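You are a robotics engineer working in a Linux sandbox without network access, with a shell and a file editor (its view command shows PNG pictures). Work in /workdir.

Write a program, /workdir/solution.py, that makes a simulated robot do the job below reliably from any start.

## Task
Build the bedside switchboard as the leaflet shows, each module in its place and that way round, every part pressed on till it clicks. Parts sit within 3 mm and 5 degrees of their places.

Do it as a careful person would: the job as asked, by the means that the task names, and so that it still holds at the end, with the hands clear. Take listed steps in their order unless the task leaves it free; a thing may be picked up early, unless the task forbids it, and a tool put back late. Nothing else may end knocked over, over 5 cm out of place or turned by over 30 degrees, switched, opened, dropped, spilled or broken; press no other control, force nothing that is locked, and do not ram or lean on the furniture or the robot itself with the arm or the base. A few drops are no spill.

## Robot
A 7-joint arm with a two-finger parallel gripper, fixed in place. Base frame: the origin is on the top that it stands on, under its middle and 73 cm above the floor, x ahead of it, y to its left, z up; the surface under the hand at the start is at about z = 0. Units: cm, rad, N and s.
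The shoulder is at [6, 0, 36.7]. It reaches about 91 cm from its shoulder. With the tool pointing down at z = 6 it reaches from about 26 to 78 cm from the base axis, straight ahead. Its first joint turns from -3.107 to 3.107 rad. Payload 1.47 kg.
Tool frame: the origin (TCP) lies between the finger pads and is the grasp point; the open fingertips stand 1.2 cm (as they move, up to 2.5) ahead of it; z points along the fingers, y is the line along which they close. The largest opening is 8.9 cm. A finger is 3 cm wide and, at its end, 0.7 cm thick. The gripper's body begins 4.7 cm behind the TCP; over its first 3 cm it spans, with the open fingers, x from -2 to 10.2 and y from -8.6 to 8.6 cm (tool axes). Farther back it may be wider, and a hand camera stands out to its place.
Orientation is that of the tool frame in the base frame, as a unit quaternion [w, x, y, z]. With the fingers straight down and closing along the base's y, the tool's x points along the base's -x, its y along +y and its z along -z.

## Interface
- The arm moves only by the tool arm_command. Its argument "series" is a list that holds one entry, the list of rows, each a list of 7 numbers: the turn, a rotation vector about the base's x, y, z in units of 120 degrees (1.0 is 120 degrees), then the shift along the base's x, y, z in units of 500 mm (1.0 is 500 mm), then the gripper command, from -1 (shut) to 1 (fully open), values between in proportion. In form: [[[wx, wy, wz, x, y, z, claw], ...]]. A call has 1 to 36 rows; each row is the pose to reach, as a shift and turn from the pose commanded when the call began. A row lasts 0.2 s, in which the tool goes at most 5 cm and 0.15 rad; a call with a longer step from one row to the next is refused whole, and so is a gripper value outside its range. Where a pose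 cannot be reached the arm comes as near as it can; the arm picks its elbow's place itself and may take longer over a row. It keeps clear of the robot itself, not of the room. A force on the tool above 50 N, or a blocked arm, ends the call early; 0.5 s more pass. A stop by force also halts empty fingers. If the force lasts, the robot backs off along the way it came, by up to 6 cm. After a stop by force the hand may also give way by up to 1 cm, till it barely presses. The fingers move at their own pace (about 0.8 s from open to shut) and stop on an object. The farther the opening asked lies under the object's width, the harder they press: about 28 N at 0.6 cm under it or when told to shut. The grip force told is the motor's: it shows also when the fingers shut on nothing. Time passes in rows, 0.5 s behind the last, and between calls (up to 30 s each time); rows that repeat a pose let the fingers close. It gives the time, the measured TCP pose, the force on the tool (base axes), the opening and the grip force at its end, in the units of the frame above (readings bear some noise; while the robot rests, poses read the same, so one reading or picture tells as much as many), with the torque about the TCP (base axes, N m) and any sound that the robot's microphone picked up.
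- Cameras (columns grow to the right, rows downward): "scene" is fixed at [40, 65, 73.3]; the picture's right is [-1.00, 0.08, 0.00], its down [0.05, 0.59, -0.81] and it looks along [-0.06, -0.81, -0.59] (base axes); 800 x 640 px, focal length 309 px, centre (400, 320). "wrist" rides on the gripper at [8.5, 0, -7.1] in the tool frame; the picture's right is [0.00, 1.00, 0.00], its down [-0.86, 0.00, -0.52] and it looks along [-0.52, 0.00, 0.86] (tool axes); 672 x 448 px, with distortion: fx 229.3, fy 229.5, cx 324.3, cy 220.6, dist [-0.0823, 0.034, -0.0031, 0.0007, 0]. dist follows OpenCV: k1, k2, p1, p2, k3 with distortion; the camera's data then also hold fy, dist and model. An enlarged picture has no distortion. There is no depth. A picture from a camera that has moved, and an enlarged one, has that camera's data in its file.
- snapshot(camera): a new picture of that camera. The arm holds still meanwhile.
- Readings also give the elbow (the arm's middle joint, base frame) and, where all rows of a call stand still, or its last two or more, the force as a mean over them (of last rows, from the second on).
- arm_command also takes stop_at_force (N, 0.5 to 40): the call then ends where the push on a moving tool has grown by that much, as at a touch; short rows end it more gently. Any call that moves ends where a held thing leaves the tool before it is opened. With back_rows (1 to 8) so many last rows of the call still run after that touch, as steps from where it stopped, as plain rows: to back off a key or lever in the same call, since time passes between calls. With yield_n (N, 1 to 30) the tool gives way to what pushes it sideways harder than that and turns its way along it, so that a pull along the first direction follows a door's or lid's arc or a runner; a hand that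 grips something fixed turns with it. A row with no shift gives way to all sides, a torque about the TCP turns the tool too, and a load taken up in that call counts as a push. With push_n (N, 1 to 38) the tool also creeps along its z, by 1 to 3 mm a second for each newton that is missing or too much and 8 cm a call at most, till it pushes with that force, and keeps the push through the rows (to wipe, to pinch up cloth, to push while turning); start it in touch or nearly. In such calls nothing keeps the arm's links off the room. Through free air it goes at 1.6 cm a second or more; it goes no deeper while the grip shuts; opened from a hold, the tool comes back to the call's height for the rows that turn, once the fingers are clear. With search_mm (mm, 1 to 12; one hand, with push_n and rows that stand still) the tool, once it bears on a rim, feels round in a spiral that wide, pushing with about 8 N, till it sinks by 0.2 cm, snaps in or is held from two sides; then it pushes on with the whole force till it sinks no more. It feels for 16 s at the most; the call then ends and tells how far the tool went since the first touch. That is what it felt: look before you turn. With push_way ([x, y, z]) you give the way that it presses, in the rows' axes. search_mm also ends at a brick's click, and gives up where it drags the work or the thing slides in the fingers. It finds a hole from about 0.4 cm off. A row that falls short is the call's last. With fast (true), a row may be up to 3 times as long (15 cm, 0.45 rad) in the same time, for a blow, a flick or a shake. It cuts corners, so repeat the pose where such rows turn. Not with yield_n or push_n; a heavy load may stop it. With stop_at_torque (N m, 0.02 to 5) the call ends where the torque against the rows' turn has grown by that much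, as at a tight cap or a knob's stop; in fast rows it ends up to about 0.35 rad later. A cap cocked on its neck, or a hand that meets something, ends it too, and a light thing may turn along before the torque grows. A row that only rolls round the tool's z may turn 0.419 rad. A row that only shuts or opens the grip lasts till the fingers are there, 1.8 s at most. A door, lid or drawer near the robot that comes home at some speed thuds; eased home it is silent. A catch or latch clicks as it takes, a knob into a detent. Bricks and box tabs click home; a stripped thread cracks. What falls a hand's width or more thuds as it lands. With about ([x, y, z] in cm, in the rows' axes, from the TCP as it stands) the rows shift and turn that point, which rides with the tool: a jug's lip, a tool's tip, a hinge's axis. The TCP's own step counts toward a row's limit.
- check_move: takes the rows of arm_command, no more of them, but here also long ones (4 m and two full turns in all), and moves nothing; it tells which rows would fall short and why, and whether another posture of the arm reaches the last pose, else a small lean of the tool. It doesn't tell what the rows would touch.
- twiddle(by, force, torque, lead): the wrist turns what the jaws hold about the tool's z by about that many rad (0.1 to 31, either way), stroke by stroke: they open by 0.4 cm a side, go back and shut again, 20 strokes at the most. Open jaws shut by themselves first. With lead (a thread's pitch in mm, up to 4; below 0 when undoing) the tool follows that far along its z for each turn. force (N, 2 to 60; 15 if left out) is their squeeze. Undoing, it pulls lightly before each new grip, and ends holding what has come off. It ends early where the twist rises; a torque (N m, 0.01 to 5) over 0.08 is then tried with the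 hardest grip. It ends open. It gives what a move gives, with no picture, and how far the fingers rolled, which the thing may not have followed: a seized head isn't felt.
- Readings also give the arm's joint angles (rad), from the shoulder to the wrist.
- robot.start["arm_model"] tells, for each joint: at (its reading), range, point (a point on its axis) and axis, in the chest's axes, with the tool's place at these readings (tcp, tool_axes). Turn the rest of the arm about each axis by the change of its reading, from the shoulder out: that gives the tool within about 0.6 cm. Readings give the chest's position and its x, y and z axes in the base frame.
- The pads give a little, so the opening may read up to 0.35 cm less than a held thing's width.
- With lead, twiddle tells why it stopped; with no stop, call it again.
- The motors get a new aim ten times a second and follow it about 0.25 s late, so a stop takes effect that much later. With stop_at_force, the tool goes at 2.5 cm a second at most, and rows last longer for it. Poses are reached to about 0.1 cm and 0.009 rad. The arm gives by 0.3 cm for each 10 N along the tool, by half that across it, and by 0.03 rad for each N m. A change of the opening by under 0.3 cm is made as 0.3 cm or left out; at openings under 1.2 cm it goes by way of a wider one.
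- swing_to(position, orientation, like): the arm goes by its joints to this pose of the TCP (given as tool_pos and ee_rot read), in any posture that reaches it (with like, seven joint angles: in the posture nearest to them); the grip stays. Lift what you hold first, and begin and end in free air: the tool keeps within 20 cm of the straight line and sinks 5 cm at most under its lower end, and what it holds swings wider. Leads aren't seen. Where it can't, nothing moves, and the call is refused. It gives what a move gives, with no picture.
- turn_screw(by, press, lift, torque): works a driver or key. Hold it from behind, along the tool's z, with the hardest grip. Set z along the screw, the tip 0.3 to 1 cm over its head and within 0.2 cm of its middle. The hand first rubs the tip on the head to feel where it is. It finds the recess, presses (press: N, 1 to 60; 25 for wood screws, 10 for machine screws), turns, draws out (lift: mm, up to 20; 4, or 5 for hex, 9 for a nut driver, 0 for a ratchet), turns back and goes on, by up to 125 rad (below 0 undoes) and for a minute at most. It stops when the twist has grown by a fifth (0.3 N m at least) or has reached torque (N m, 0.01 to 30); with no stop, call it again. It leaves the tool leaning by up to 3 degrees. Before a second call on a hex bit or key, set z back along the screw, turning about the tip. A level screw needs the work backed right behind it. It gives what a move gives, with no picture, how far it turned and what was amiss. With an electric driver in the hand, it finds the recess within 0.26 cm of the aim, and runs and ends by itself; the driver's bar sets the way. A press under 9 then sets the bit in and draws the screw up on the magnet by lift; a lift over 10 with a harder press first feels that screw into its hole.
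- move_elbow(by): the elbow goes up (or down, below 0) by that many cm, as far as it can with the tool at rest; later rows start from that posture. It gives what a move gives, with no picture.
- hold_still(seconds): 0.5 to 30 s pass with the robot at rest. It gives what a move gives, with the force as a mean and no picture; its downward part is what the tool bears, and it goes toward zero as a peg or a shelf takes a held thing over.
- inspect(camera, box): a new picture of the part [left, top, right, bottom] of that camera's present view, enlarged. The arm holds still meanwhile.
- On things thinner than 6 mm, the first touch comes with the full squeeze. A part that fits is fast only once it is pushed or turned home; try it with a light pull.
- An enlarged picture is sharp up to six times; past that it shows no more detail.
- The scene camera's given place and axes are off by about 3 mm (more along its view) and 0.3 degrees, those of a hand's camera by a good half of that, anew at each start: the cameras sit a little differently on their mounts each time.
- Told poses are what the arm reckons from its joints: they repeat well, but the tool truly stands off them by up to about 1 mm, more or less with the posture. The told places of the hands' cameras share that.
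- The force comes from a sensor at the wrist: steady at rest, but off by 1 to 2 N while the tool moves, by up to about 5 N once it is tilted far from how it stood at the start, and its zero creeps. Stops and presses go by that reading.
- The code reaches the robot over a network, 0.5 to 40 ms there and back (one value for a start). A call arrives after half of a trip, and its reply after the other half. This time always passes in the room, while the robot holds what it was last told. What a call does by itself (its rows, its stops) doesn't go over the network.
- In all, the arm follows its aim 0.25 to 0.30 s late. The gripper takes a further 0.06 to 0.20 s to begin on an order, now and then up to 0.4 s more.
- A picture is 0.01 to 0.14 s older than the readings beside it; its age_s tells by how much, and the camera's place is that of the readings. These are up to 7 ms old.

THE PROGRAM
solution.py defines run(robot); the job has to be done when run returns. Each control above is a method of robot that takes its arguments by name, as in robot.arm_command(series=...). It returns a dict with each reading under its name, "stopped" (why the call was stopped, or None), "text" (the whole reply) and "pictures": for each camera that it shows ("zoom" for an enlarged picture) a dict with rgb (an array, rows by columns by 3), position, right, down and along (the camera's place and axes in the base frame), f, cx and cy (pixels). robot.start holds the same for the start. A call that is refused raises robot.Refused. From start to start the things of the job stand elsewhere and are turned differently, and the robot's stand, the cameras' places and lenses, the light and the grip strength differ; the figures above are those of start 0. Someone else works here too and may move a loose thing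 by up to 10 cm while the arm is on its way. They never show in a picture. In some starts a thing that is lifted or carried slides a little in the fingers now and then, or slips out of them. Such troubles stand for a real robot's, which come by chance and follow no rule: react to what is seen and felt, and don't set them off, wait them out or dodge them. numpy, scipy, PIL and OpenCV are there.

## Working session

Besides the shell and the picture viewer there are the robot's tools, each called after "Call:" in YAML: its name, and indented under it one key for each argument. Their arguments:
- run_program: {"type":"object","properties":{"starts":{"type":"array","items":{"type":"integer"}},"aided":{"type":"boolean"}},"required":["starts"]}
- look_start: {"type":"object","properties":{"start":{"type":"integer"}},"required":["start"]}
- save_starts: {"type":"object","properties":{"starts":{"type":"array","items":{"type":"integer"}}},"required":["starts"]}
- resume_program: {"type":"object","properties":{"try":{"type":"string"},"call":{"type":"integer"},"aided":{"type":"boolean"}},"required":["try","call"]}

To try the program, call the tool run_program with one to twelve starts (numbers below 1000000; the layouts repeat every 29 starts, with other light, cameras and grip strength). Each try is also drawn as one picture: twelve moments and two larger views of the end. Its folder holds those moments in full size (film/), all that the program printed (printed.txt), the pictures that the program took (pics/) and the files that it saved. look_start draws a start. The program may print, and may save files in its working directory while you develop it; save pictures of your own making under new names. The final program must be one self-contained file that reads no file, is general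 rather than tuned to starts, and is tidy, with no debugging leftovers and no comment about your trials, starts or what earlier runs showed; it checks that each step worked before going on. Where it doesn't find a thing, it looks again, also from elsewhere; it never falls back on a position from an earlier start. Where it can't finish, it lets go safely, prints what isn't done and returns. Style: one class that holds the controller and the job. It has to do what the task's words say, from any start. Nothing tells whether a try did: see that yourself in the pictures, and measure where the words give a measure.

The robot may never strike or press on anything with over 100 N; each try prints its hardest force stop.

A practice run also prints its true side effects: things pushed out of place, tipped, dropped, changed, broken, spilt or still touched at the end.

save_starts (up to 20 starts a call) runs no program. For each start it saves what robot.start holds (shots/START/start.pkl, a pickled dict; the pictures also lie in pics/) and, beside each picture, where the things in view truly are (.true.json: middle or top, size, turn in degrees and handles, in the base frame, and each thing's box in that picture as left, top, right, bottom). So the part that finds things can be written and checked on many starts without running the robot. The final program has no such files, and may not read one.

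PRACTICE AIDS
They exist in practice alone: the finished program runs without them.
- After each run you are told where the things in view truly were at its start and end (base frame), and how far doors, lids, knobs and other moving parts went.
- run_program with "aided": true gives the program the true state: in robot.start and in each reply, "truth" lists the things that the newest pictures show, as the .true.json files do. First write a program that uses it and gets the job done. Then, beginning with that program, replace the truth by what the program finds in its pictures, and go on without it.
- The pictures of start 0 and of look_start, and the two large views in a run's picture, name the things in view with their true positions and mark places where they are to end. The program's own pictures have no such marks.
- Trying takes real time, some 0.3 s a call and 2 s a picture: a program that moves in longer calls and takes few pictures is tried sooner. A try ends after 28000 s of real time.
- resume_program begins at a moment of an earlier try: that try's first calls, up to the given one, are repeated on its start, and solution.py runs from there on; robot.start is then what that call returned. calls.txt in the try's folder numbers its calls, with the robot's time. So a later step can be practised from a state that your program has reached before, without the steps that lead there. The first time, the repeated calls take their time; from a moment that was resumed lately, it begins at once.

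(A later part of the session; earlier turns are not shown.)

```bash
cd /workdir; cat src/10_geom.py src/15_parts.py src/25_plan.py
```

```text
"""Builds the bedside switchboard: grid frame, eleven modules, cover plate and two knobs.

Lengths are in cm and angles in rad. A pose is a 4 x 4 matrix. A block is a box given as five
rows: its middle, its three axes and its half sizes. Most functions take whole batches of them.
"""
from contextlib import suppress
from functools import cache
from types import SimpleNamespace

import cv2
import numpy as np
from scipy import ndimage
from scipy.optimize import linear_sum_assignment
from scipy.sparse.csgraph import dijkstra
from scipy.spatial.transform import Rotation

# ---------------------------------------------------------------------------------- geometry

X, Y, Z = np.eye(3)


def unit(v):
    return v / np.maximum(np.linalg.norm(v, axis=-1, keepdims=True), 1e-9)


def turn(vector):
    """The pose that turns by a rotation vector."""
    vector = np.asarray(vector, float)
    T = np.tile(np.eye(4), vector.shape[:-1] + (1, 1))
    T[..., :3, :3] = Rotation.from_rotvec(vector.reshape(-1, 3)).as_matrix().reshape(vector.shape + (3,))
    return T


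def spin(axis, angle):
    return turn(np.multiply.outer(angle, axis))


def shift(vector):
    vector = np.asarray(vector, float)
    T = np.tile(np.eye(4), vector.shape[:-1] + (1, 1))
    T[..., :3, 3] = vector
    return T


def inverse(T):
    back = np.zeros_like(T)
    back[..., :3, :3] = np.swapaxes(T[..., :3, :3], -1, -2)
    back[..., :3, 3] = -(T[..., None, :3, 3] @ T[..., :3, :3])[..., 0, :]
    back[..., 3, 3] = 1
    return back


def rotation_vector(T):
    return Rotation.from_matrix(T[..., :3, :3].reshape(-1, 3, 3)).as_rotvec().reshape(T.shape[:-2] + (3,))


def carry(T, points):
    """Points (n, 3) as the poses T carry them."""
    return np.asarray(points, float) @ np.swapaxes(T[..., :3, :3], -1, -2) + T[..., None, :3, 3]


def at(T, point):
    return T[..., :3, :3] @ np.asarray(point, float) + T[..., :3, 3]


def heading(T):
    return np.arctan2(T[..., 1, 0], T[..., 0, 0])


def wrapped(angle):
    return (angle + np.pi) % (2 * np.pi) - np.pi


def lattice(*axes):
    return np.stack(np.meshgrid(*axes, indexing="ij"), -1).reshape(-1, len(axes)).astype(float)


def blocks(*spans):
    """Blocks from spans (x0, x1, y0, y1, z0, z1)."""
    s = np.array(spans, float).reshape(-1, 3, 2)
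    axes = np.tile(np.eye(3), (len(s), 1, 1))
    return np.concatenate([s.mean(2)[:, None], axes, np.abs(s[:, None, :, 1] - s[:, None, :, 0]) / 2], 1)


def placed(T, B):
    """Blocks (n, 5, 3) as the poses T carry them."""
    out = B @ np.swapaxes(T[..., None, :3, :3], -1, -2)
    out[..., 0, :] += T[..., None, :3, 3]
    out[..., 4, :] = B[:, 4]
    return out


def grown(B, by):
    B = B.copy()
    B[..., 4, :] += by
    return B


def corners(B):
    signs = lattice([-1, 1], [-1, 1], [-1, 1])
    return (B[:, None, 0] + (signs * B[:, None, 4]) @ B[:, 1:4]).reshape(-1, 3)


def in_blocks(points, B):
    """Points (..., 3) in the frame of each block: (..., n, 3)."""
    flat = B[:, 1:4].reshape(-1, 3)
    return (points @ flat.T).reshape(points.shape[:-1] + (len(B), 3)) - (B[:, 1:4] @ B[:, 0, :, None])[..., 0]


def distance(points, B):
    """Signed distance of points (..., 3) from each block: (..., n)."""
    over = np.abs(in_blocks(points, B)) - B[:, 4]
    return np.linalg.norm(np.maximum(over, 0), axis=-1) + np.minimum(over.max(-1), 0)


def separation(A, B):
    """The widest gap between pairs of blocks along any separating axis; below 0 they overlap."""
    R = A[:, 1:4] @ B[:, 1:4].transpose(0, 2, 1)
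    t = (A[:, 1:4] @ (B[:, 0] - A[:, 0])[..., None])[..., 0]
    a, b, Q = A[:, 4], B[:, 4], np.abs(R)
    by_a = np.abs(t) - a - (Q @ b[..., None])[..., 0]
    by_b = np.abs((t[:, None] @ R)[:, 0]) - b - (a[:, None] @ Q)[:, 0]
    i, j = [1, 2, 0], [2, 0, 1]
    by_edges = (np.abs(t[:, j, None] * R[:, i] - t[:, i, None] * R[:, j]) - a[:, i, None] * Q[:, j]
                - a[:, j, None] * Q[:, i] - b[:, None, i] * Q[:, :, j] - b[:, None, j] * Q[:, :, i] - 1e-4)
    by_edges = by_edges / np.sqrt(np.maximum(1 - R * R, 1e-6))
    return np.concatenate([by_a, by_b, by_edges.reshape(-1, 9)], 1).max(1)


def clearance(T, moving, fixed, limit=3.0):
    """For each pose, the gap between the blocks it carries and the fixed ones, up to a limit."""
    T = T.reshape(-1, 4, 4)
    gap = np.full(len(T), float(limit))
    radius = np.linalg.norm(moving[:, 4], axis=1)
    if len(T):
        reach = (np.linalg.norm(moving[:, 0], axis=1) + radius).max() + limit
        middle = T[:, :3, 3].mean(0)
        fixed = fixed[distance(middle, fixed) < reach + np.linalg.norm(T[:, :3, 3] - middle, axis=1).max()]
    if len(T) and len(fixed):
        A = placed(T, moving)
        n, m, k = np.nonzero(distance(A[:, :, 0], fixed) < radius[:, None] + limit)
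        np.minimum.at(gap, n, separation(A[n, m], fixed[k]))
    return gap


def hidden(points, eye, B):
    """Which points a block hides from the eye."""
    if not len(B):
        return np.zeros(points.shape[:-1], bool)
    start = in_blocks(points, B)
    way = in_blocks(np.asarray(eye, float), B) - start
    way[np.abs(way) < 1e-9] = 1e-9
    a, b = (-B[:, 4] - start) / way, (B[:, 4] - start) / way
    return (np.minimum(np.maximum(a, b).min(-1), 1) > np.maximum(np.minimum(a, b).max(-1), 0)).any(-1)


# ---------------------------------------------------------------------------------- the robot

LINKS = np.array([[6, 0, 36.7], [0, 0, 0], [0, 0, 29.3], [5.25, 0, 0], [-7.75, 0, 34.25],
                  [0, 0, 0], [-7.6, 0, 9.7], [0, 0, 15.0]])
SHOULDER = LINKS[0]
LOW = np.array([-2.6, -0.95, -1.3, 0.44, -2.4, -1.2, -3.0])
HIGH = np.array([2.6, 1.9, 1.3, 3.13, 2.4, 2.3, 3.0])
DOWN = np.diag([-1.0, 1, -1, 1])
CAMERA = np.array([[0, -0.8564, -0.5164, 8.5], [1, 0, 0, 0], [0, -0.5164, 0.8564, -7.1], [0, 0, 0, 1]])
WIDEST, CRAMPED = 8.88, 2.9
POLE = blocks((-14, -7, 13, 20, 10, 110))
STAND = np.concatenate([
    blocks((-13.8, 14.3, -13.7, 21.6, 6.6, 10.3), (-1, 12.4, -6.4, 6.4, 10, 11.5), (1, 11, -5, 5, 10, 30), (0, 12, -7, 7, 27, 43)),
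    POLE, placed(spin(Z, np.arange(4) * np.pi / 4), blocks((-12.6, 12.6, -5.2, 5.2, 0, 7)))[:, 0]])
KEEP_OUT = placed(shift(6 * X) @ spin(Z, np.arange(4) * np.pi / 4), blocks((-8.3, 8.3, -3.45, 3.45, 10, 43)))[:, 0]


def lead(opening):
    """How far the fingertips stand ahead of the TCP."""
    return float(np.interp(opening, [0, 0.8, 2.2, 4.4, 6.7, 8.9], [2.45, 2.52, 2.53, 2.39, 1.99, 1.27]))


def fingers(opening, shut=None):
    """Both fingers and their links; with shut, all that the pads sweep between the two openings."""
    shut = opening if shut is None else shut
    y, tip = opening / 2, lead(opening)
    one = [(-1.52, 1.52, shut / 2, y + 0.7, tip - 4.3, max(tip, lead(shut))),
           (-0.9, 0.9, y, y + 1.45, tip - 4.5, tip - 0.95), (-1.5, 1.5, y, y + 1.9, tip - 5.6, tip - 3.9),
           (-1.1, 1.1, y, y + 3.6, tip - 8, tip - 5.2), (-0.9, 0.9, y, 6.1 + 0.6 * y, -9, tip - 6.3)]
    return blocks(*one, *[(a, b, -c, -d, e, f) for a, b, c, d, e, f in one])


HAND = np.concatenate([
    blocks((-2.4, 3.1, -5.3, 5.3, -8.4, -4.7), (-3.9, 3.9, -5.3, 5.3, -19.5, -8.4), (-5.8, -3, -2.8, 2.8, -12.3, -8.2)),
    placed(CAMERA, blocks((-1.6, 1.6, -1.5, 1.5, -3.0, 0.0), (-0.7, 0.7, -1, 7.5, -3.2, -1.0)))])


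def hand(opening, shut=None):
    return np.concatenate([fingers(opening, shut), HAND])


def arm(q):
    """For joint angles (n, 7): the tool's poses, and a point on each joint's axis and that axis."""
    x, y, z = (np.tile(v, (len(q), 1)) for v in (X, Y, Z))
    p, points, axes = 0, [], []
    for i, link in enumerate(LINKS):
        p = p + x * link[0] + y * link[1] + z * link[2]
        if i == 7:
            break
        c, s = np.cos(q[:, i, None]), np.sin(q[:, i, None])
        points.append(p)
        axes.append(y if i % 2 else z)
        x, y, z = (c * x - s * z, y, s * x + c * z) if i % 2 else (c * x + s * y, c * y - s * x, z)
    T = shift(p)
    T[:, :3, :3] = np.stack([-x, -y, z], 2)
    return T, np.stack(points, 1), np.stack(axes, 1)


def settle_joints(T, q, rounds=18):
    """Joint angles for the poses T, sought from q on, and whether they reach them."""
    q = np.clip(q, LOW, HIGH)
    ease = np.array([1, 1, 0.25, 1, 1, 1, 1])
    for k in range(rounds + 1):
        now, points, axes = arm(q)
        error = np.concatenate([(T - now)[:, :3, 3] / 25, rotation_vector(T @ inverse(now))], 1)
        if k == rounds:
            break
        J = np.concatenate([np.cross(axes, now[:, None, :3, 3] - points) / 25, axes], 2)
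        pull = (J @ error[..., None])[..., 0]
        free = ease * ~(((q <= LOW) & (pull < 0)) | ((q >= HIGH) & (pull > 0)))
        J = J * free[..., None]
        damping = 2e-5 + 0.05 * (error ** 2).sum(1)[:, None, None]
        step = free * (J @ np.linalg.solve(J.transpose(0, 2, 1) @ J + damping * np.eye(6), error[..., None]))[..., 0]
        q = np.clip(q + step / np.maximum(1, np.abs(step).max(1, keepdims=True) / 0.5), LOW, HIGH)
    return q, np.linalg.norm(error, axis=1) < 2e-3


def posture_guess(T, flipped):
    """Joint angles with the elbow up that come near the poses T, the wrist flipped or not."""
    q = np.zeros((len(T), 7))
    behind = at(T, [0, 0, -24.7]) - SHOULDER
    wrist = behind - 7.6 * unit(behind * [1, 1, 0])
    upper, fore = np.hypot(5.25, 29.3), np.hypot(7.75, 34.25)
    for _ in range(3):
        out, far = np.hypot(wrist[:, 0], wrist[:, 1]), np.clip(np.linalg.norm(wrist, axis=1), 14, 64.6)
        q[:, 0] = np.arctan2(wrist[:, 1], wrist[:, 0])
        q[:, 1] = np.arctan2(out, wrist[:, 2]) - np.arccos((upper ** 2 + far ** 2 - fore ** 2) / (2 * upper * far)) - 0.177
        q[:, 3] = np.arccos((far ** 2 - upper ** 2 - fore ** 2) / (2 * upper * fore)) + 0.4
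        forearm = spin(Z, q[:, 0]) @ spin(Y, q[:, 1] + q[:, 3])
        M = forearm.transpose(0, 2, 1)[:, :3, :3] @ (T[:, :3, :3] * [-1, -1, 1])
        sign = -1 if flipped else 1
        q[:, 4] = np.arctan2(sign * M[:, 1, 2], sign * M[:, 0, 2])
        q[:, 5] = sign * np.arccos(np.clip(M[:, 2, 2], -1, 1))
        q[:, 6] = np.arctan2(sign * M[:, 2, 1], -sign * M[:, 2, 0])
        wrist = 0.3 * wrist + 0.7 * (behind + 7.6 * (T @ spin(Z, np.pi - q[:, 6]))[:, :3, 0])
    return q


def hand_clearance(T, moving, fixed, limit=3.0):
    """The gap to the blocks and the stand. The zone that the robot keeps clear round its column is a margin in itself."""
    return np.minimum(clearance(T, moving, np.concatenate([STAND, fixed]), limit), 8 * clearance(T, moving, KEEP_OUT, limit / 8))


def arm_clearance(q, fixed):
    """The gap between the arm's links, taken as balls, and the blocks."""
    _, points, axes = arm(q)
    elbow, wrist = points[:, 3], points[:, 5]
    balls = [(0.5 * (points[:, 1] + elbow), 8), (elbow, 9), (wrist - 28 * axes[:, 4], 6), (wrist - 19 * axes[:, 4], 5.5),
             (wrist - 9 * axes[:, 4], 5.5), (wrist, 6), (points[:, 6] - 8 * axes[:, 6], 5), (points[:, 6], 4)]
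    middles, radii = np.stack([b[0] for b in balls], 1), np.array([b[1] for b in balls])
    gap = np.minimum((distance(middles, fixed).min(2) - radii).min(1), distance(elbow, POLE)[:, 0] - 4.5)
    return np.minimum(gap, (distance(middles[:, 3:], STAND).min(2) - radii[3:]).min(1))


def awkwardness(q):
    """A cost for postures near the joints' limits, with the elbow near the pole or with the wrist twisted."""
    room = np.minimum(q - LOW, HIGH - q)
    twist = 0.25 * np.abs(q[:, 4]) + 0.8 * np.abs(q[:, 2]) + 2 * np.clip(0.4 - q[:, 5], 0, 0.5)
    return (np.maximum(0, 0.3 - room) * 4).sum(1) + twist + 0.3 * np.maximum(0, 11.5 - distance(arm(q)[1][:, 3], POLE)[:, 0])


def postures(T, fixed, near):
    """The best posture for each pose and its cost, which is infinite where there is none."""
    q, cost = np.zeros((len(T), 7)), np.full(len(T), np.inf)
    sought = np.flatnonzero(np.linalg.norm(at(T, [0, 0, -24.7]) - SHOULDER, axis=1) < 72.5)
    if len(sought):
        both = np.concatenate([T[sought]] * 2)
        found, reached = settle_joints(both, np.concatenate([posture_guess(T[sought], f) for f in (False, True)]))
        price = awkwardness(found)
        price[~reached | (price > CRAMPED) | (arm_clearance(found, fixed) < 1.0)] = np.inf
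        price += 0.35 * np.abs(found - near).max(1)
        best = price.reshape(2, -1).argmin(0) * len(sought) + np.arange(len(sought))
        q[sought], cost[sought] = found[best], price[best]
    return q, cost


def sweep(start, end):
    """The postures that a swing passes through."""
    return np.linspace(start, end, int(np.abs(end - start).max() / 0.035) + 2)


def shortest_way(stops, passable):
    """The stops on a short way from the first posture to the second, or None. Legs are tested only when needed."""
    lengths = np.linalg.norm((stops[:, None] - stops) * [1.5, 1.5, 1, 1, 0.6, 0.6, 0.4], axis=2)
    costs, proven = 0.7 + lengths + 0.15 * lengths ** 2, set()
    for _ in range(costs.size):
        before, way = dijkstra(costs, indices=1, return_predecessors=True)[1], [0]
        if before[0] < 0:
            break
        for _ in stops:
            way += [before[way[-1]]] if way[-1] != 1 else []
        for leg in set(zip(way, way[1:])) - proven:
            if not passable(*stops[list(leg)]):
                costs[leg] = costs[leg[::-1]] = np.inf
                break
            proven.add(leg)
        else:
            return stops[way[1:]]
    return None


def route(start, goal, moving, fixed):
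    """Postures to swing through from start to goal, clear of the fixed blocks, or None."""
    def gaps(q):
        return np.minimum(hand_clearance(arm(q)[0], moving, fixed), arm_clearance(q, fixed) + 1)

    def free(q):
        away = np.linalg.norm(arm(q)[0][:, None, :3, 3] - places, axis=2)
        return gaps(q) > np.minimum(2.3, (spare + 0.1 * away).min(1))

    ends = np.array([start, goal])
    places, spare = arm(ends)[0][:, :3, 3], gaps(ends) - 0.25
    if free(sweep(start, goal)).all():
        return [goal]
    bases = np.linspace(start, goal, 5)
    T = arm(bases)[0]
    inward = (42 - np.linalg.norm(T[:, :2, 3], axis=1, keepdims=True)) * unit(T[:, :3, 3] * [1, 1, 0])
    moves = [-7 * T[:, :3, 2]] + [up * Z + draw * inward for up, draw in ((6, 0), (11, 0.3), (15, 0.75), (21, 1))]
    raised = settle_joints((shift(moves) @ T).reshape(-1, 4, 4), np.tile(bases, (len(moves), 1)), 8)[0]
    chance = np.random.default_rng(0)
    for spread in (0, 0.6, 1, 1.5):
        strays = raised + chance.normal(0, spread * np.array([0.25, 0.2, 0, 0.25, 0.35, 0.35, 0.35]), raised.shape)
        stops = np.clip(np.concatenate([raised[-10:], strays]) if spread else raised, LOW, HIGH)
        way = shortest_way(np.concatenate([ends, stops[free(stops)]]), lambda a, b: free(sweep(a, b)).all())
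        if way is not None:
            return way
    return None


# ---------------------------------------------------------------------------------- the things

BOARD_TOP = 1.7
ROOM = np.concatenate([
    blocks((-200, 200, -200, 200, -20, 0), (-41, 41, -14, 18, 0, BOARD_TOP), (-200, 200, 42, 70, 0, 200),
< truncated lines 351-398 >
...hape(solid, outline(body, 0, -1, 0.2), uprights(body, np.linspace(0.45, 1.9, 5)),
                 outline(cap, 2.2, -1), outline(cap, 3.3, 1, 0.1), uprights(cap, [2.45, 2.7, 2.95]))


PITCH, ROW = 2.3, 3.5
SLOTS = [(x * PITCH, ROW, 1.04) for x in np.arange(6) - 2.5] + [(-2 * PITCH, -ROW, 2.19)] + \
        [(x * PITCH, -ROW, 1.04) for x in np.arange(4) - 0.5]
ORDER = ["indicator", "switch", "switch", "switch", "dimmer", "fan", "socket", "red", "switch", "charger", "blank"]
NARROW, PLATES = set(ORDER) - {"socket"}, ("grid", "cover")
ROCKER, SHAFT = (-0.87, 0.87, -1.9, 1.9, 3.3, 3.6), (-0.3, 0.3, -0.3, 0.3, 3.3, 4.3)
GRID_RIM = np.array([[-10, -7.5], [10, -7.5], [10, 7.5], [-8.25, 7.5], [-8.25, 5.75], [-10, 5.75]])
SHAPES = {
    "case": shape(blocks((-10, 10, -7.5, -7.2, 0, 4.8), (-10, 10, 7.2, 7.5, 0, 4.8), (-10, -9.7, -7.5, 7.5, 0, 4.8),
                         (9.7, 10, -7.5, 7.5, 0, 4.8), (-10, -8.45, 5.95, 7.5, 0, 5.6), (-8, 8, 0, 8.9, 0, 1.3),
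                         (-11.4, 11.4, -6, 6, 0, 1.3)),
                  outline(oblong(10, 7.5), 4.8, 1, step=0.6, bright=1), uprights(oblong(10, 7.5), np.linspace(1, 4.2, 6)),
                  outline(oblong(0.775, 0.775, (-9.225, 6.725)), 5.6, 1)),
    "grid": shape(blocks((-10, 10, -7.5, 7.5, 0, 1.4)), outline(GRID_RIM, 1.4, 1, step=0.6),
                  *[outline(oblong(half, 2.05, (x, y))[::-1], 1.4, 1, step=0.7) for x, y, half in SLOTS]),
    "cover": shape(blocks((-10.45, 10.45, -7.95, 7.95, 0, 1.6)), outline(oblong(10.45, 7.95), 1.6, 1, step=0.6),
                   *[outline(oblong(7, 2.35, (0, y))[::-1], 1.6, 1, step=0.6) for y in (-ROW, ROW)]),
    "knob": shape(blocks((-0.9, 0.9, -0.9, 0.9, 0, 1.5)), outline(circle(0.93, 20), 0, -1),
                  outline(circle(0.93, 20), 1.5, 1, 0.15), uprights(circle(0.93, 20), np.linspace(0.2, 1.2, 5), crease=0)),
    "socket": module(2.25), "charger": module(1.1), "blank": module(1.1), "switch": module(1.1, ROCKER),
    "red": module(1.1, ROCKER), "dimmer": module(1.1, SHAFT), "fan": module(1.1, SHAFT),
    "indicator": module(1.1, (-0.7, 0.7, -1.6, 1.6, 3.3, 3.5))}


def new_part(kind, pose, match=1.0):
    """A thing of the job, with how well it matched the pictures, and how often it has been put down and pressed.

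    Its step is its cap's tones less its body's, and top the tones of its face.
    """
    return SimpleNamespace(kind=kind, pose=pose, match=match, moves=0, tries=0, step=None, top=None)


def look_of(kind):
    """The kind whose outline a part is sought by."""
    return "blank" if kind in NARROW else kind


def middle_of(kind):
    solid = corners(SHAPES[kind].blocks[:2])
    return (solid.min(0) + solid.max(0)) / 2


def solid_of(part):
    return placed(part.pose, SHAPES[part.kind].blocks)


# ---------------------------------------------------------------------------------- planning

BACK, LIFT, RISE = 5.0, 4.5, 5.5


def closing(axis):
    """The turn of a tool that points down a part's z, or along its x, and closes along the given axis of it."""
    return [DOWN @ spin(Z, np.pi / 2), DOWN, spin(X, np.pi / 2)][axis]


def likenesses(part):
    """The poses that a part can't be told from."""
    count = {"knob": 24, "socket": 1, "grid": 1}.get(part.kind, 2)
    return part.pose @ spin(Z, np.arange(count) * 2 * np.pi / count)


@cache
def loose_grips(kind):
    """Ways to hold a small part from any side: for each pair of faces the width, and tool poses and costs by direction."""
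    solid = SHAPES[kind].blocks
    if kind == "knob":
        slabs = [(1, blocks((-0.3, 0.3, -0.94, 0.94, 0, 1.5))[0], 0), (2, blocks((-0.6, 0.6, -0.6, 0.6, 0, 1.5))[0], 0.5)]
    else:
        top = 3.3 if kind in ("dimmer", "fan") else corners(solid)[:, 2].max()
        slabs = [(1, solid[1], 0), (1, solid[0], 0.6), (0, solid[1], 0.2), (2, blocks((-0.8, 0.8, -1.8, 1.8, 0, top))[0], 0.8)]
    across, depth = lattice(np.arange(-8, 9) * 0.25, np.arange(-5, 12) * 0.2).T
    grips = []
    for axis, slab, price in slabs:
        width = 2 * slab[4, axis]
        G = shift(slab[0]) @ closing(axis) @ spin(Y, np.arange(48) * np.pi / 24)[:, None] \
            @ shift(np.column_stack([across, 0 * depth, depth - lead(width)]))

        def covered(block, margin):
            spots = np.insert(lattice(*[np.linspace(-0.92, 0.92, 11)] * 2), axis, 0, 1) * block[4] + block[0]
            spots = carry(inverse(G).astype(np.float32), spots)
            return ((np.abs(spots[..., 0]) < 1.5 + margin) & (spots[..., 2] < lead(width) + margin)).mean(2)

        firm = covered(slab, -0.1) / min(0.85, 0.5 / np.delete(slab[4], axis).prod())
        cost = np.where(firm > 0.35, 3 * np.maximum(1 - firm, 0) ** 2 + 0.1 * np.abs(across) + 0.03 * depth + price, np.inf)
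        for block in solid[solid[:, 0, axis] + solid[:, 4, axis] > slab[0, axis] + slab[4, axis] + 0.05]:
            cost[covered(block, 0.25) > 0] = np.inf
        grips.append((width, np.concatenate([G, G @ spin(Z, np.pi)]), np.concatenate([cost, cost])))
    return grips


def setting_grips(kind):
    """The width held and the tool poses, in a part's frame, with which it is set in its place, and their costs."""
    if kind == "grid":
        width, tips = 4.84, [shift([0, y, 0.5]) @ closing(0) for y in (-3.2, 3.2)]
    elif kind == "cover":
        width, tips = 2.3, [shift([0, 0, 0.9]) @ closing(1)]
    elif kind == "knob":
        width, tips = 1.88, [shift([0, 0, 0.45]) @ closing(1)]
    else:
        width, tips = 4.5, [shift([0 if kind == "socket" else 0.55, 0, 2.5]) @ closing(1)]
    leans = np.array([0, -0.15, 0.15, -0.3, 0.3] if kind in PLATES else [0])
    G = (np.array(tips)[:, None] @ spin(Y, leans)).reshape(-1, 4, 4) @ shift(-lead(width) * Z)
    return width, np.concatenate([G, G @ spin(Z, np.pi)]), np.tile(8 * np.abs(leans), 2 * len(tips))


def access(T, width, play, fixed, near):
    """For tool poses at a part of this width: the postures a little way back along the fingers, and the costs.

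    The cost is infinite where the hand can't get there, or can't lift the part.
    """
    q, cost = np.zeros((len(T), 7)), np.where(T[:, 2, 2] < -0.3, 4 * np.maximum(T[:, 2, 2] + 0.6, 0), np.inf)
    for back, shut in ((0, width), (2, None), (BACK, None)):
        some = np.flatnonzero(np.isfinite(cost))
        moving = np.concatenate([fingers(width + play, shut), grown(HAND, 0.3 * (play > 1))])
        for batch in np.array_split(some, len(some) // 1000 + 1):
            gap = hand_clearance(T[batch] @ shift(-back * Z), moving, fixed, 1.2)
            cost[batch] += np.where(gap > 0.1, 0.4 * (1.2 - gap) ** 2, np.inf)
    some = np.flatnonzero(np.isfinite(cost))
    there, price = postures(T[some], fixed, near)
    cost[some] += price
    some, there = some[np.isfinite(price)], there[np.isfinite(price)]
    if len(some):
        for away in (shift(0.5 * LIFT * Z) @ T[some], T[some] @ shift(-BACK * Z)):
            q[some], reached = settle_joints(away, there, 8)
            smooth = reached & (np.abs(q[some] - there).max(1) < 0.7) & (awkwardness(q[some]) < CRAMPED)
            cost[some[~smooth | (arm_clearance(q[some], fixed) < 1.0)]] = np.inf
    return q, cost


def plan_setting(part, place, fixed, near):
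    """How to take a part as it stands and set it in its place, or None."""
    if part.pose[2, 2] < (0.7 if part.kind in PLATES else 0.99):
        return None
    width, G, price = setting_grips(part.kind)
    there, far_cost = postures(shift(RISE * Z) @ place @ G, fixed, near)
    far_cost[~settle_joints(place @ G, there)[1]] = np.inf
    poses = likenesses(part)
    for play in (1.4, 0.8):
        q, cost = access((poses[:, None] @ G).reshape(-1, 4, 4), width, play, fixed, near)
        cost += np.tile(price + far_cost, len(poses)) + 0.2 * np.abs(q - np.tile(there, (len(poses), 1))).max(1)
        if np.isfinite(cost.min()):
            i, j = divmod(cost.argmin(), len(G))
            return SimpleNamespace(pose=poses[i], grip=G[j], width=width, play=play, start=q[cost.argmin()], end=there[j])
    return None


def free_spots(site, fixed, origin, count=7):
    """Places with room round them and in easy reach, at which to put a part down, and their costs."""
    cells = lattice(np.arange(-50, 51, 2), np.arange(-30, 15, 2), [0])
    around = ground(cells[:, None] + lattice([-4, 4], [-4, 4], [0]))
    cells[:, 2] = around.max(1)
    points = carry(site, cells)
    things = np.concatenate([STAND, fixed[fixed[:, 4, 0] < 40], placed(site, ROOM[2:])])
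    room = distance(points + 1.5 * Z, things).min(1)
    cost = 0.25 * np.maximum(11 - room, 0) + 0.08 * np.maximum(np.abs(np.linalg.norm(points, axis=1) - 47) - 6, 0) \
        + 0.006 * np.linalg.norm(points - origin, axis=1) + 0.3 * (cells[:, 2] == 0) + 0.06 * np.maximum(cells[:, 0] - 33, 0)
    cost[(around.min(1) < around.max(1)) | (room < 4.5)] = np.inf
    spots, costs = [], []
    for _ in range(count):
        best = cost.argmin()
        spots.append(points[best])
        costs.append(cost[best])
        cost[np.linalg.norm(points - points[best], axis=1) < 5] = np.inf
    return np.array(spots), np.array(costs)


def rests(kind):
    """The turns about its y in which a small part may be let go, with their costs: upright is best, upside down worst."""
    turns = [(0, 0), (np.pi / 2, 4), (-np.pi / 2, 4), (np.pi, 8)]
    if kind == "knob":
        turns += [(s * lean, 3 * lean) for s in (-1, 1) for lean in (0.2, 0.4, 0.6)]
        turns += [(s * (np.pi / 2 + lean), 4 + 3 * lean) for s in (-1, 1) for lean in (0.2, 0.4)]
    return [(shift(-corners(placed(spin(Y, angle), SHAPES[kind].blocks))[:, 2].min() * Z) @ spin(Y, angle), cost)
            for angle, cost in turns]


def headroom(T, width):
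    """The height of the hand's lowest corner at the poses T."""
    points = corners(np.concatenate([fingers(width + 1.4, width), grown(HAND, 0.3)])).astype(np.float32)
    return (T[..., 2, :3].astype(np.float32) @ points.T).min(-1) + T[..., 2, 3]


def ways_to_take(part, play, tries, fixed, near):
    """Grips in which the hand can take a small part, each with a turn in which it can put it down, the best first."""
    poses, ways = likenesses(part)[:12 if part.kind == "knob" else 1], []
    floor = corners(solid_of(part))[:, 2].min()
    for width, G, price in loose_grips(part.kind):
        high = np.array([headroom(pose @ G, width) - floor for pose in poses])
        costs, chosen = [], np.zeros(high.shape, bool)
        for rest, rest_price in rests(part.kind):
            low = np.minimum(high, headroom(rest @ G, width))
            costs.append(np.where(low > 0.16, rest_price * (1 + part.moves) + price + 2 * np.maximum(0.35 - low, 0), np.inf))
            np.put_along_axis(chosen, np.argsort(costs[-1], 2)[..., :4 * tries:4], True, 2)
        i, j, k = np.nonzero(chosen & np.isfinite(costs).any(0))
        q, effort = access(poses[i] @ G[j, k], width, play, fixed, near)
        for (rest, _), cost in zip(rests(part.kind), costs):
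            cost = cost[i, j, k] + effort + 1.4 - play
            order = np.argsort(cost)
            for n in order[np.sort(np.unique(j[order], return_index=True)[1])[:4]]:
                if np.isfinite(cost[n]):
                    ways.append(SimpleNamespace(cost=cost[n], pose=poses[i[n]], grip=G[j[n], k[n]], width=width, play=play,
                                                start=q[n], rest=rest))
    return sorted(ways, key=lambda way: way.cost)


def plan_putting(ways, site, fixed, origin, near):
    """The best of the ways, with a place to put the part from which it can be taken again, or None."""
    points, prices = free_spots(site, fixed, origin)
    stands = (shift(points)[:, None] @ spin(Z, np.arange(12) * np.pi / 6)).reshape(-1, 4, 4)
    again = {lean: np.min([access(stands @ shift(3.2 * Z) @ spin(Y, 0.7 * lean) @ DOWN @ spin(Z, flip), 4.5, 1.4, fixed, near)[1]
                           for flip in (0, np.pi)], 0) for lean in (-1, 0, 1)}
    best = np.inf, None
    for way in ways[:40]:
        if way.cost + prices.min() + 1.5 < best[0]:
            q, cost = access(stands @ way.rest @ way.grip, way.width, 1.4, fixed, way.start)
            lean = 0 if way.rest[2, 2] > 0.7 else np.sign(way.rest[0, 2])
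            cost += way.cost + np.repeat(prices, 12) + 0.6 * again[lean]
            if cost.min() < best[0]:
                best, way.goal, way.end = (cost.min(), way), stands[cost.argmin()] @ way.rest, q[cost.argmin()]
    return best[1]


def plan_turning(part, site, fixed, near):
    """How to take a small part and put it down upright, or else nearer to that, or None."""
    for play, tries in ((1.4, 2), (0.8, 5), (0.8, 30)):
        plan = plan_putting(ways_to_take(part, play, tries, fixed, near), site, fixed, part.pose[:3, 3], near)
        if plan:
            return plan
    return None


def plan_raking(part, site, fixed, near):
    """How to draw a part that can't be gripped into the open with the shut fingers, or None."""
    solid, middle = solid_of(part), at(part.pose, middle_of(part.kind))
    tall = np.concatenate([STAND, fixed[fixed[:, 0, 2] + fixed[:, 4, 2] > 2]])
    about, lean, roll, height, aside = lattice(np.arange(16) * np.pi / 8, [0, 0.25, 0.45, 0.65, 0.85, 1.05], np.arange(12) * np.pi / 6,
                                               [0.3, 0.7, 1.1], [-0.9, 0, 0.9]).T
    facing, tips = spin(Z, about) @ spin(Y, lean) @ DOWN @ spin(Z, roll - about), fingers(0)[[0, 1, 5, 6]]
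    rise = corners(solid)[:, 2].min() + height - carry(facing, corners(tips))[..., 2].min(1)
    over = shift((middle - lead(0) * facing[:, :3, 2]) * [1, 1, 0] + rise[:, None] * Z) @ facing
    lengths, best = np.array([0, 1.3, 2.5, 3.5, 5, 7]), (0, None)
    for way in spin(Z, heading(site) + np.arange(16) * np.pi / 8)[:, :3, 0]:
        path = lengths[:, None] * way
        worth = np.minimum(distance(middle + path, tall).min(1), 12) + 0.15 * lengths - 0.3 * np.abs(np.linalg.norm(middle + path, axis=1) - 47)
        gains = (worth - worth[0]) * (lengths > 2) * np.cumprod((hand_clearance(shift(path + 0.4 * Z), solid, fixed) > 0) | (lengths < 1))
        if gains.max() > best[0]:
            T, behind = shift(aside[:, None] * np.cross(Z, way)) @ over, np.arange(6, -0.1, -0.3)[:, None] * way
            gaps = np.array([clearance(shift(-step) @ T, tips, solid, 0.5) for step in behind])
            T, meets = shift(-behind[np.argmax(gaps[1:] < 0.3, 0)]) @ T, gaps.min(0) < -0.5
            T, price = T[meets], (np.abs(aside) + height + 2 * gaps.min(0))[meets]
            q, cost = access(T, 0, 0, np.concatenate([fixed, solid]), near)
            for step, gain in zip(path[1:], gains[1:]):
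                some = np.isfinite(cost)
                cost[some] += access(shift(step) @ T[some], 0, 0, fixed, near)[1] / 5
                if gain > best[0] and np.isfinite(cost).any():
                    i = (cost + price).argmin()
                    best = gain, SimpleNamespace(begin=T[i], start=q[i], way=step)
    return best[1]
```

```bash
cd /workdir; sed -n 1,330p src/30_robot.py
```

```text
# ---------------------------------------------------------------------------------- the job

STEPS_OF_LEAFLET = [("grid", (0, 0, 0)), *[(kind, (x, y, -0.8)) for kind, (x, y, _) in zip(ORDER, SLOTS)],
                    ("cover", (0, 0, 0.8)), *[("knob", (x, y, 2.6)) for x, y, _ in SLOTS[4:6]]]
WHOLE = (-54, 54, -28, 27)


def lies_in(part, place):
    """Whether a part lies in this place and only wants pressing."""
    off = inverse(place) @ likenesses(part)
    return part.tries < 2 and ((np.linalg.norm(off[:, :2, 3], axis=1) < 0.25) & (off[:, 2, 3] < 1.0)
                               & (np.linalg.norm(rotation_vector(off), axis=1) < (0.2 if part.kind == "knob" else 0.08))).any()


class Fitter:
    """Drives the arm and builds the switchboard. Whatever fails raises RuntimeError, and is then tried afresh."""

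    def __init__(self, robot):
        self.robot = robot
        self.lens = robot.start["pictures"]["wrist"]
        self.mount = np.eye(4)
        self.room = UNKNOWN_ROOM
        self.shunned = blocks()
        self.site = self.seat = self.white = self.overview = self.lost_at = None
        self.held = self.hold = self.taken_from = None
        self.loose, self.built, self.steps = [], [], list(STEPS_OF_LEAFLET)
        self.clicks = self.searches = self.surveys = self.checked = 0
        self.opening, self.popped = WIDEST, False
        self.read(robot.start)

    # ---- moving

    def read(self, reply):
        w, x, y, z = reply["ee_rot"]
        self.pose = shift(reply["tool_pos"]) @ turn(Rotation.from_quat([x, y, z, w]).as_rotvec())
        self.joints = np.array(reply["joint angles"])
        self.width = reply["gripper_width"]
        self.reply = reply
        heard = reply.get("text", "").partition("heard:")[2]
        self.clicks += "snap" in heard or "click" in heard
        self.popped |= "pop" in heard
        if self.held and ("left the tool" in (reply["stopped"] or "") or reply["gripper_force"] < 3):
            kind, self.held, self.lost_at = self.held.kind, None, self.pose[:3, 3]
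            raise RuntimeError(f"the {kind} slipped out of the fingers")

    def obstacles(self, but=None):
        return np.concatenate([self.room] + [solid_of(part) for part in self.loose + self.built if part is not but])

    def shun(self, T):
        """Keeps the next plans away from a tool pose that has failed."""
        self.shunned = np.concatenate([self.shunned, placed(T, blocks((-0.5, 0.5, -0.5, 0.5, -16, -15)))])

    def in_the_way(self, but=None):
        return np.concatenate([self.obstacles(but), self.shunned])

    def work_so_far(self):
        return np.concatenate([solid_of(part) for part in self.built])

    def carried(self):
        return np.concatenate([hand(self.width)] + ([placed(self.hold, SHAPES[self.held.kind].blocks)] if self.held else []))

    def glide(self, *goals, opening=None, steps=(3.0, 3.0, 3.0), hold=0, **options):
        """Moves the tool straight through the goals, by such steps a row; tells whether the call was cut short."""
        self.opening = self.opening if opening is None else opening
        path = [self.pose]
        for goal, step in zip(goals, steps):
            start = path[-1]
            way, twist = (goal - start)[:3, 3], rotation_vector(goal @ inverse(start))
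            count = int(max(np.linalg.norm(way) / step, np.linalg.norm(twist) / 0.12)) + 1
            for share in np.arange(1, count + 1) / count:
                path.append(turn(share * twist) @ start)
                path[-1][:3, 3] = start[:3, 3] + share * way
        path = np.array(path[1:] + path[-1:] * hold)
        claw = np.full((len(path), 1), np.clip(2 * self.opening / WIDEST - 1, -1, 1))
        rows = np.hstack([rotation_vector(path @ inverse(self.pose)) / np.radians(120), (path - self.pose)[:, :3, 3] / 50, claw])
        try:
            self.read(self.robot.arm_command(series=[rows.tolist()], **options))
        except self.robot.Refused as refusal:
            raise RuntimeError(f"a move was refused: {refusal}") from refusal
        return self.reply["stopped"]

    def arrived(self, T):
        """Tells whether the tool is at a pose; if not, that pose is shunned."""
        there = np.linalg.norm((self.pose - T)[:3, 3]) < 0.4
        if not there:
            self.shun(T)
        return there

    def grip(self, opening):
        if abs(opening - self.opening) > 0.1 or abs(opening - self.width) > 0.3:
            self.glide(self.pose, opening=opening)

    def push(self, force, rows, **options):
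        """Presses straight down on the spot; tells whether something clicked."""
        before = self.clicks
        self.glide(hold=rows, push_n=force, push_way=[0, 0, -1], **options)
        return self.clicks > before

    def swing(self, goal, splits=3):
        """One swing by the joints, cut up where it is refused or would stray far; tells whether the arm got there.

        A short piece that is still refused is done as a glide.
        """
        T = arm(sweep(self.joints, goal))[0]
        path = T[:, :3, 3]
        strays = np.linalg.norm(path - np.linspace(path[0], path[-1], len(path)), axis=1).max() > 17
        sinks = path[:, 2].min() < path[[0, -1], 2].min() - 4
        if not (splits and (strays or sinks)):
            x, y, z, w = Rotation.from_matrix(T[-1, :3, :3]).as_quat().tolist()
            with suppress(self.robot.Refused):
                self.read(self.robot.swing_to(position=path[-1].tolist(), orientation=[w, x, y, z], like=goal.tolist()))
                if self.reply["stopped"]:
                    self.shun(self.pose)
                    raise RuntimeError(self.reply["stopped"])
                return True
        if not splits:
            self.glide(T[len(T) // 2], T[-1])
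            return self.arrived(T[-1]) and np.abs(self.joints - goal).max() < 0.5
        return self.swing((self.joints + goal) / 2, splits - 1) and self.swing(goal, splits - 1)

    def travel(self, goal):
        """Takes the arm to a posture, by another way if one is refused."""
        known = len(self.shunned)
        for _ in range(3):
            stops = route(self.joints, goal, self.carried(), np.concatenate([self.obstacles(), self.shunned[known:]]))
            if stops is None:
                break
            if all(self.swing(stop) for stop in stops):
                return
        self.shun(arm(goal[None])[0][0])
        raise RuntimeError("the arm finds no way")

    def hover(self, T, near):
        q, reached = settle_joints(T[None], near[None])
        if not reached[0]:
            raise RuntimeError("the work is out of reach")
        self.travel(q[0])

    def approach(self, T):
        """Goes in along the fingers, till they touch something at the latest; tells whether the tool got to the pose."""
        self.glide(T @ shift(-0.75 * BACK * Z), T, stop_at_force=6)
        return self.arrived(T)

    def withdraw(self):
        """Takes the hand out from among the things: straight up with a load, else back along the fingers."""
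        up = shift(np.linspace(1, LIFT, 4)[:, None] * Z) @ self.pose
        if self.held and hand_clearance(up, hand(self.width), self.obstacles()).min() > 0.2:
            self.glide(up[-1], steps=[1.2])
        else:
            first = shift((0.8 if self.held else 0.1) * Z) @ self.pose
            self.glide(first, first @ shift(-BACK * Z), steps=[1.2, 1.7])

    # ---- looking

    def look(self, target, side, far):
        """Puts the camera where it sees the target from as near to the given side as it can, if anywhere."""
        ring, about, roll, rise = lattice([0, 0.2, 0.4, 0.7], np.arange(6) * np.pi / 3, np.arange(12) * np.pi / 6, [0.2, 0.4]).T
        keep = (ring > 0) | (about == 0)
        facing = turn(np.arccos(unit(side)[2]) * unit(np.cross(Z, side))) @ spin(Z, about) @ spin(X, ring)
        camera = shift(target) @ facing @ shift(far * Z) @ DOWN @ spin(Z, roll) @ spin(X, -rise)
        T, fixed = camera @ inverse(CAMERA), self.in_the_way()
        keep &= (facing[:, 2, 2] > 0.55) & ~hidden(camera[:, :3, 3], target + Z, STAND)
        keep[keep] = hand_clearance(T[keep], self.carried(), fixed) > 2.5
        q, cost = postures(T[keep], fixed, self.joints)
        cost += (5 * ring + rise)[keep]
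        for best in np.argsort(cost)[:min(6, np.isfinite(cost).sum())]:
            with suppress(RuntimeError):
                self.travel(q[best])
                return True
        return False

    def photo(self, points):
        """An enlarged picture of the hand's camera that takes in the points."""
        lens = self.lens
        rays = carry(inverse(self.pose @ CAMERA), points)
        flat = np.clip(rays[:, :2] / np.maximum(rays[:, 2:], 1), -1.8, 1.8)
        square = np.minimum((flat ** 2).sum(1, keepdims=True), 2)
        pixels = flat * (1 + lens["dist"][0] * square + lens["dist"][1] * square ** 2) * lens["f"] + [lens["cx"], lens["cy"]]
        height, width = lens["rgb"].shape[:2]
        low = np.clip(pixels.min(0), 0, [width - 40, height - 110])
        high = np.clip(pixels.max(0), low + 30, [width, height - 70])
        picture = self.robot.inspect(camera="wrist", box=[int(v) for v in (*low, *high)])["pictures"]["zoom"]
        return view_of(picture, self.mount, placed(self.pose, hand(self.width)[:-2]))

    def screens(self, but=None):
        return grown(np.concatenate([STAND, self.obstacles(but)]), -0.12)

    def find_site(self):
        """Finds the case; the room and the first survey are laid out from it."""
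        outward = self.pose[:3, 3] * [1, 1, 0]
        self.glide(shift(-unit(outward) * max(0, np.linalg.norm(outward) - 36)) @ self.pose)
        views = []
        for x, y in np.roll([(38, -4), (35, -30), (35, 25), (42, -15), (42, 10), (28, -40), (28, 40)], -self.searches, 0):
            if self.look(np.array([x, y, 2]), np.array([-0.1, 0, 1]), 46):
                views.append(self.photo(lattice([x - 23, x + 27], [y - 45, y + 45], [2])))
                pose = find_case(views[-1:] if len(views) < 4 else views, (10, 70, -55, 55), 8)
                if pose is not None:
                    self.built = [new_part("case", pose)]
                    self.lay_out(pose)
                    return
        raise RuntimeError("the case is not to be seen")

    def lay_out(self, case):
        self.site = shift(case[:3, 3] * [1, 1, 0]) @ spin(Z, heading(case))
        self.room = placed(self.site, ROOM)
        self.seat = self.site @ shift((BOARD_TOP + 4.2) * Z)

    def views_of(self, middle, tiles, far, height=2):
        """Pictures of tiles (x0, x1, y0, y1) of the site from four sides, taken well above whatever lies there."""
        sides = carry(spin(Z, 0.6 * np.sin(2 * self.searches)), [[0, 0.1, 1], [-0.7, 0.35, 1], [0, -0.7, 1], [0.7, 0.35, 1]])
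        views, room = [], self.room
        self.room = np.concatenate([room, placed(self.site, blocks((-60, 60, -35, 30, 0, min(9, self.pose[2, 3] - 4))))])
        try:
            for side in sides:
                if self.look(at(self.site, [*middle, height]), self.site[:3, :3] @ side, far):
                    views += [self.photo(carry(self.site, lattice(tile[:2], tile[2:], [height]))) for tile in tiles]
        finally:
            self.room = room
        return views

    def survey(self):
        """Looks the whole table over, and more closely at what it isn't sure of."""
        views = [view for x in (0, -34, 34) for view in self.views_of((x, 2), [(x - 18, x + 18, -25, 2), (x - 18, x + 18, 1, 27)], 37)]
        if self.white is None:
            case, (x, y) = self.built[0], self.site[:2, 3]
            pose = find_case(views, (x - 20, x + 20, y - 20, y + 20), 3)
            if pose is None:
                self.site, self.room, self.searches = None, UNKNOWN_ROOM, self.searches + 1
                raise RuntimeError("the case is not where it seemed to be")
            case.pose = fit(SHAPES["case"], pose, views, blocks())[0]
            self.lay_out(case.pose)
            plates = [find_plate(kind, views, self.site, WHOLE, solid_of(case)) for kind in PLATES]
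            self.loose = [plate for plate in plates if plate]
            self.mount = calibrate([case] + self.loose, views)
            self.lay_out(case.pose)
            self.white = usual(tones_at(carry(self.site, lattice([-6, -3, 0, 3, 6], [-3, 0, 3], [2])), views, blocks()))
        self.take_stock(views, WHOLE, 0.5)
        self.surveys += 1
        for part in self.loose if self.surveys < 4 else []:
            if part.match < 0.6 and part.kind not in PLATES:
                self.forget(part)
                self.search(part.pose[:3, 3], 9)

    def search(self, place, reach):
        """Looks over the surroundings of a place."""
        x, y, _ = at(inverse(self.site), place)
        span = (x - reach, x + reach, y - reach, y + reach)
        self.take_stock(self.views_of((x, y), [span], max(2 * reach, 26)), span, 0.57)

    def search_work(self):
        """Looks whether a small part has fallen onto the work."""
        posture, before = self.overview
        middle = newly_there(before, self.view_from_above(posture), self.site)
        if middle is None or any(self.over_work(part) for part in self.loose):
            return
        x, y, z = at(inverse(self.site), middle)
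        self.room, room = np.concatenate([self.room, placed(self.site, blocks((-10, 10, -8, 8, 0, 12)))]), self.room
        try:
            views = self.views_of((x, y), [(x - 6, x + 6, y - 6, y + 6)], 24, z)
        finally:
            self.room = room
        self.searches += 1
        work, best, back = self.work_so_far(), new_part(None, None, 0.5), inverse(self.seat)
        holes = blocks(*[(x - half, x + half, y - 2.05, y + 2.05, 0, 1) for x, y, half in SLOTS[len(self.built) - 2:]])
        for kind in sorted(set(self.missing()) - set(PLATES)):
            poses, scores = guesses_on_work(kind, at(back, middle), placed(back, work), holes)
            T, match = best_fit(kind, self.seat @ poses, scores, views, grown(work, -0.15), 10, self.seat[2, 3] + 1.3)
            best = new_part(kind, T, match) if match > best.match else best
        if best.kind:
            self.loose.append(best)
            study(best, views, self.screens(best))
            self.name_modules()

    def account_for_parts(self):
        """Looks for a part that has fallen or gone from its place: on the work, nearby, and then everywhere."""
        if self.lost_at is None:
            return
        plate_lost = set(PLATES) & set(self.missing())
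        if self.wanted() and len(self.built) > 1:
            self.search_work()
        if self.missing():
            self.search(self.lost_at, 22 if plate_lost else 14)
        self.lost_at = None
        if self.missing():
            self.survey()

    def missing(self):
        kinds = [kind for kind, _ in self.steps]
        for part in self.loose:
            kinds.remove(part.kind)
        return kinds

    def wanted(self):
        return [look_of(kind) for kind in self.missing() if kind not in PLATES]

    def forget(self, part):
        self.loose = [other for other in self.loose if other is not part]

    def lose(self, part):
        self.forget(part)
        self.lost_at = part.pose[:3, 3]

    def over_work(self, part):
        x, y, z = at(inverse(self.site) @ part.pose, middle_of(part.kind))
        return abs(x) < 11 and abs(y) < 8.5 and z > 5

    def take_stock(self, views, span, least):
        """Brings what is known of the loose parts in a span of the site up to date."""
        def inside(part):
            x, y, _ = at(inverse(self.site), part.pose[:3, 3])
            return span[0] + 1 < x < span[1] - 1 and span[2] + 1 < y < span[3] - 1

        self.searches += 1
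        self.loose = [part for part in self.loose if not inside(part) or self.confirm(part, views)]
        for kind in sorted(set(PLATES) & set(self.missing())):
            plate = find_plate(kind, views, self.site, span, self.work_so_far())
            self.loose += [plate] if plate else []
        known = np.concatenate([STAND, placed(self.site, NOT_PARTS)] + [solid_of(part) for part in self.loose + self.built])
        found = find_small(views, self.white, self.site, span, known, self.wanted(), least) if self.wanted() else []
        self.loose += found
        seen = [part for part in self.loose if inside(part) or any(part is new for new in found)]
        for part in seen:
            study(part, views, self.screens(part))
        self.name_modules()
        for part in seen:
            part.pose = rested(part.kind, part.pose, self.site)

    def name_modules(self):
```

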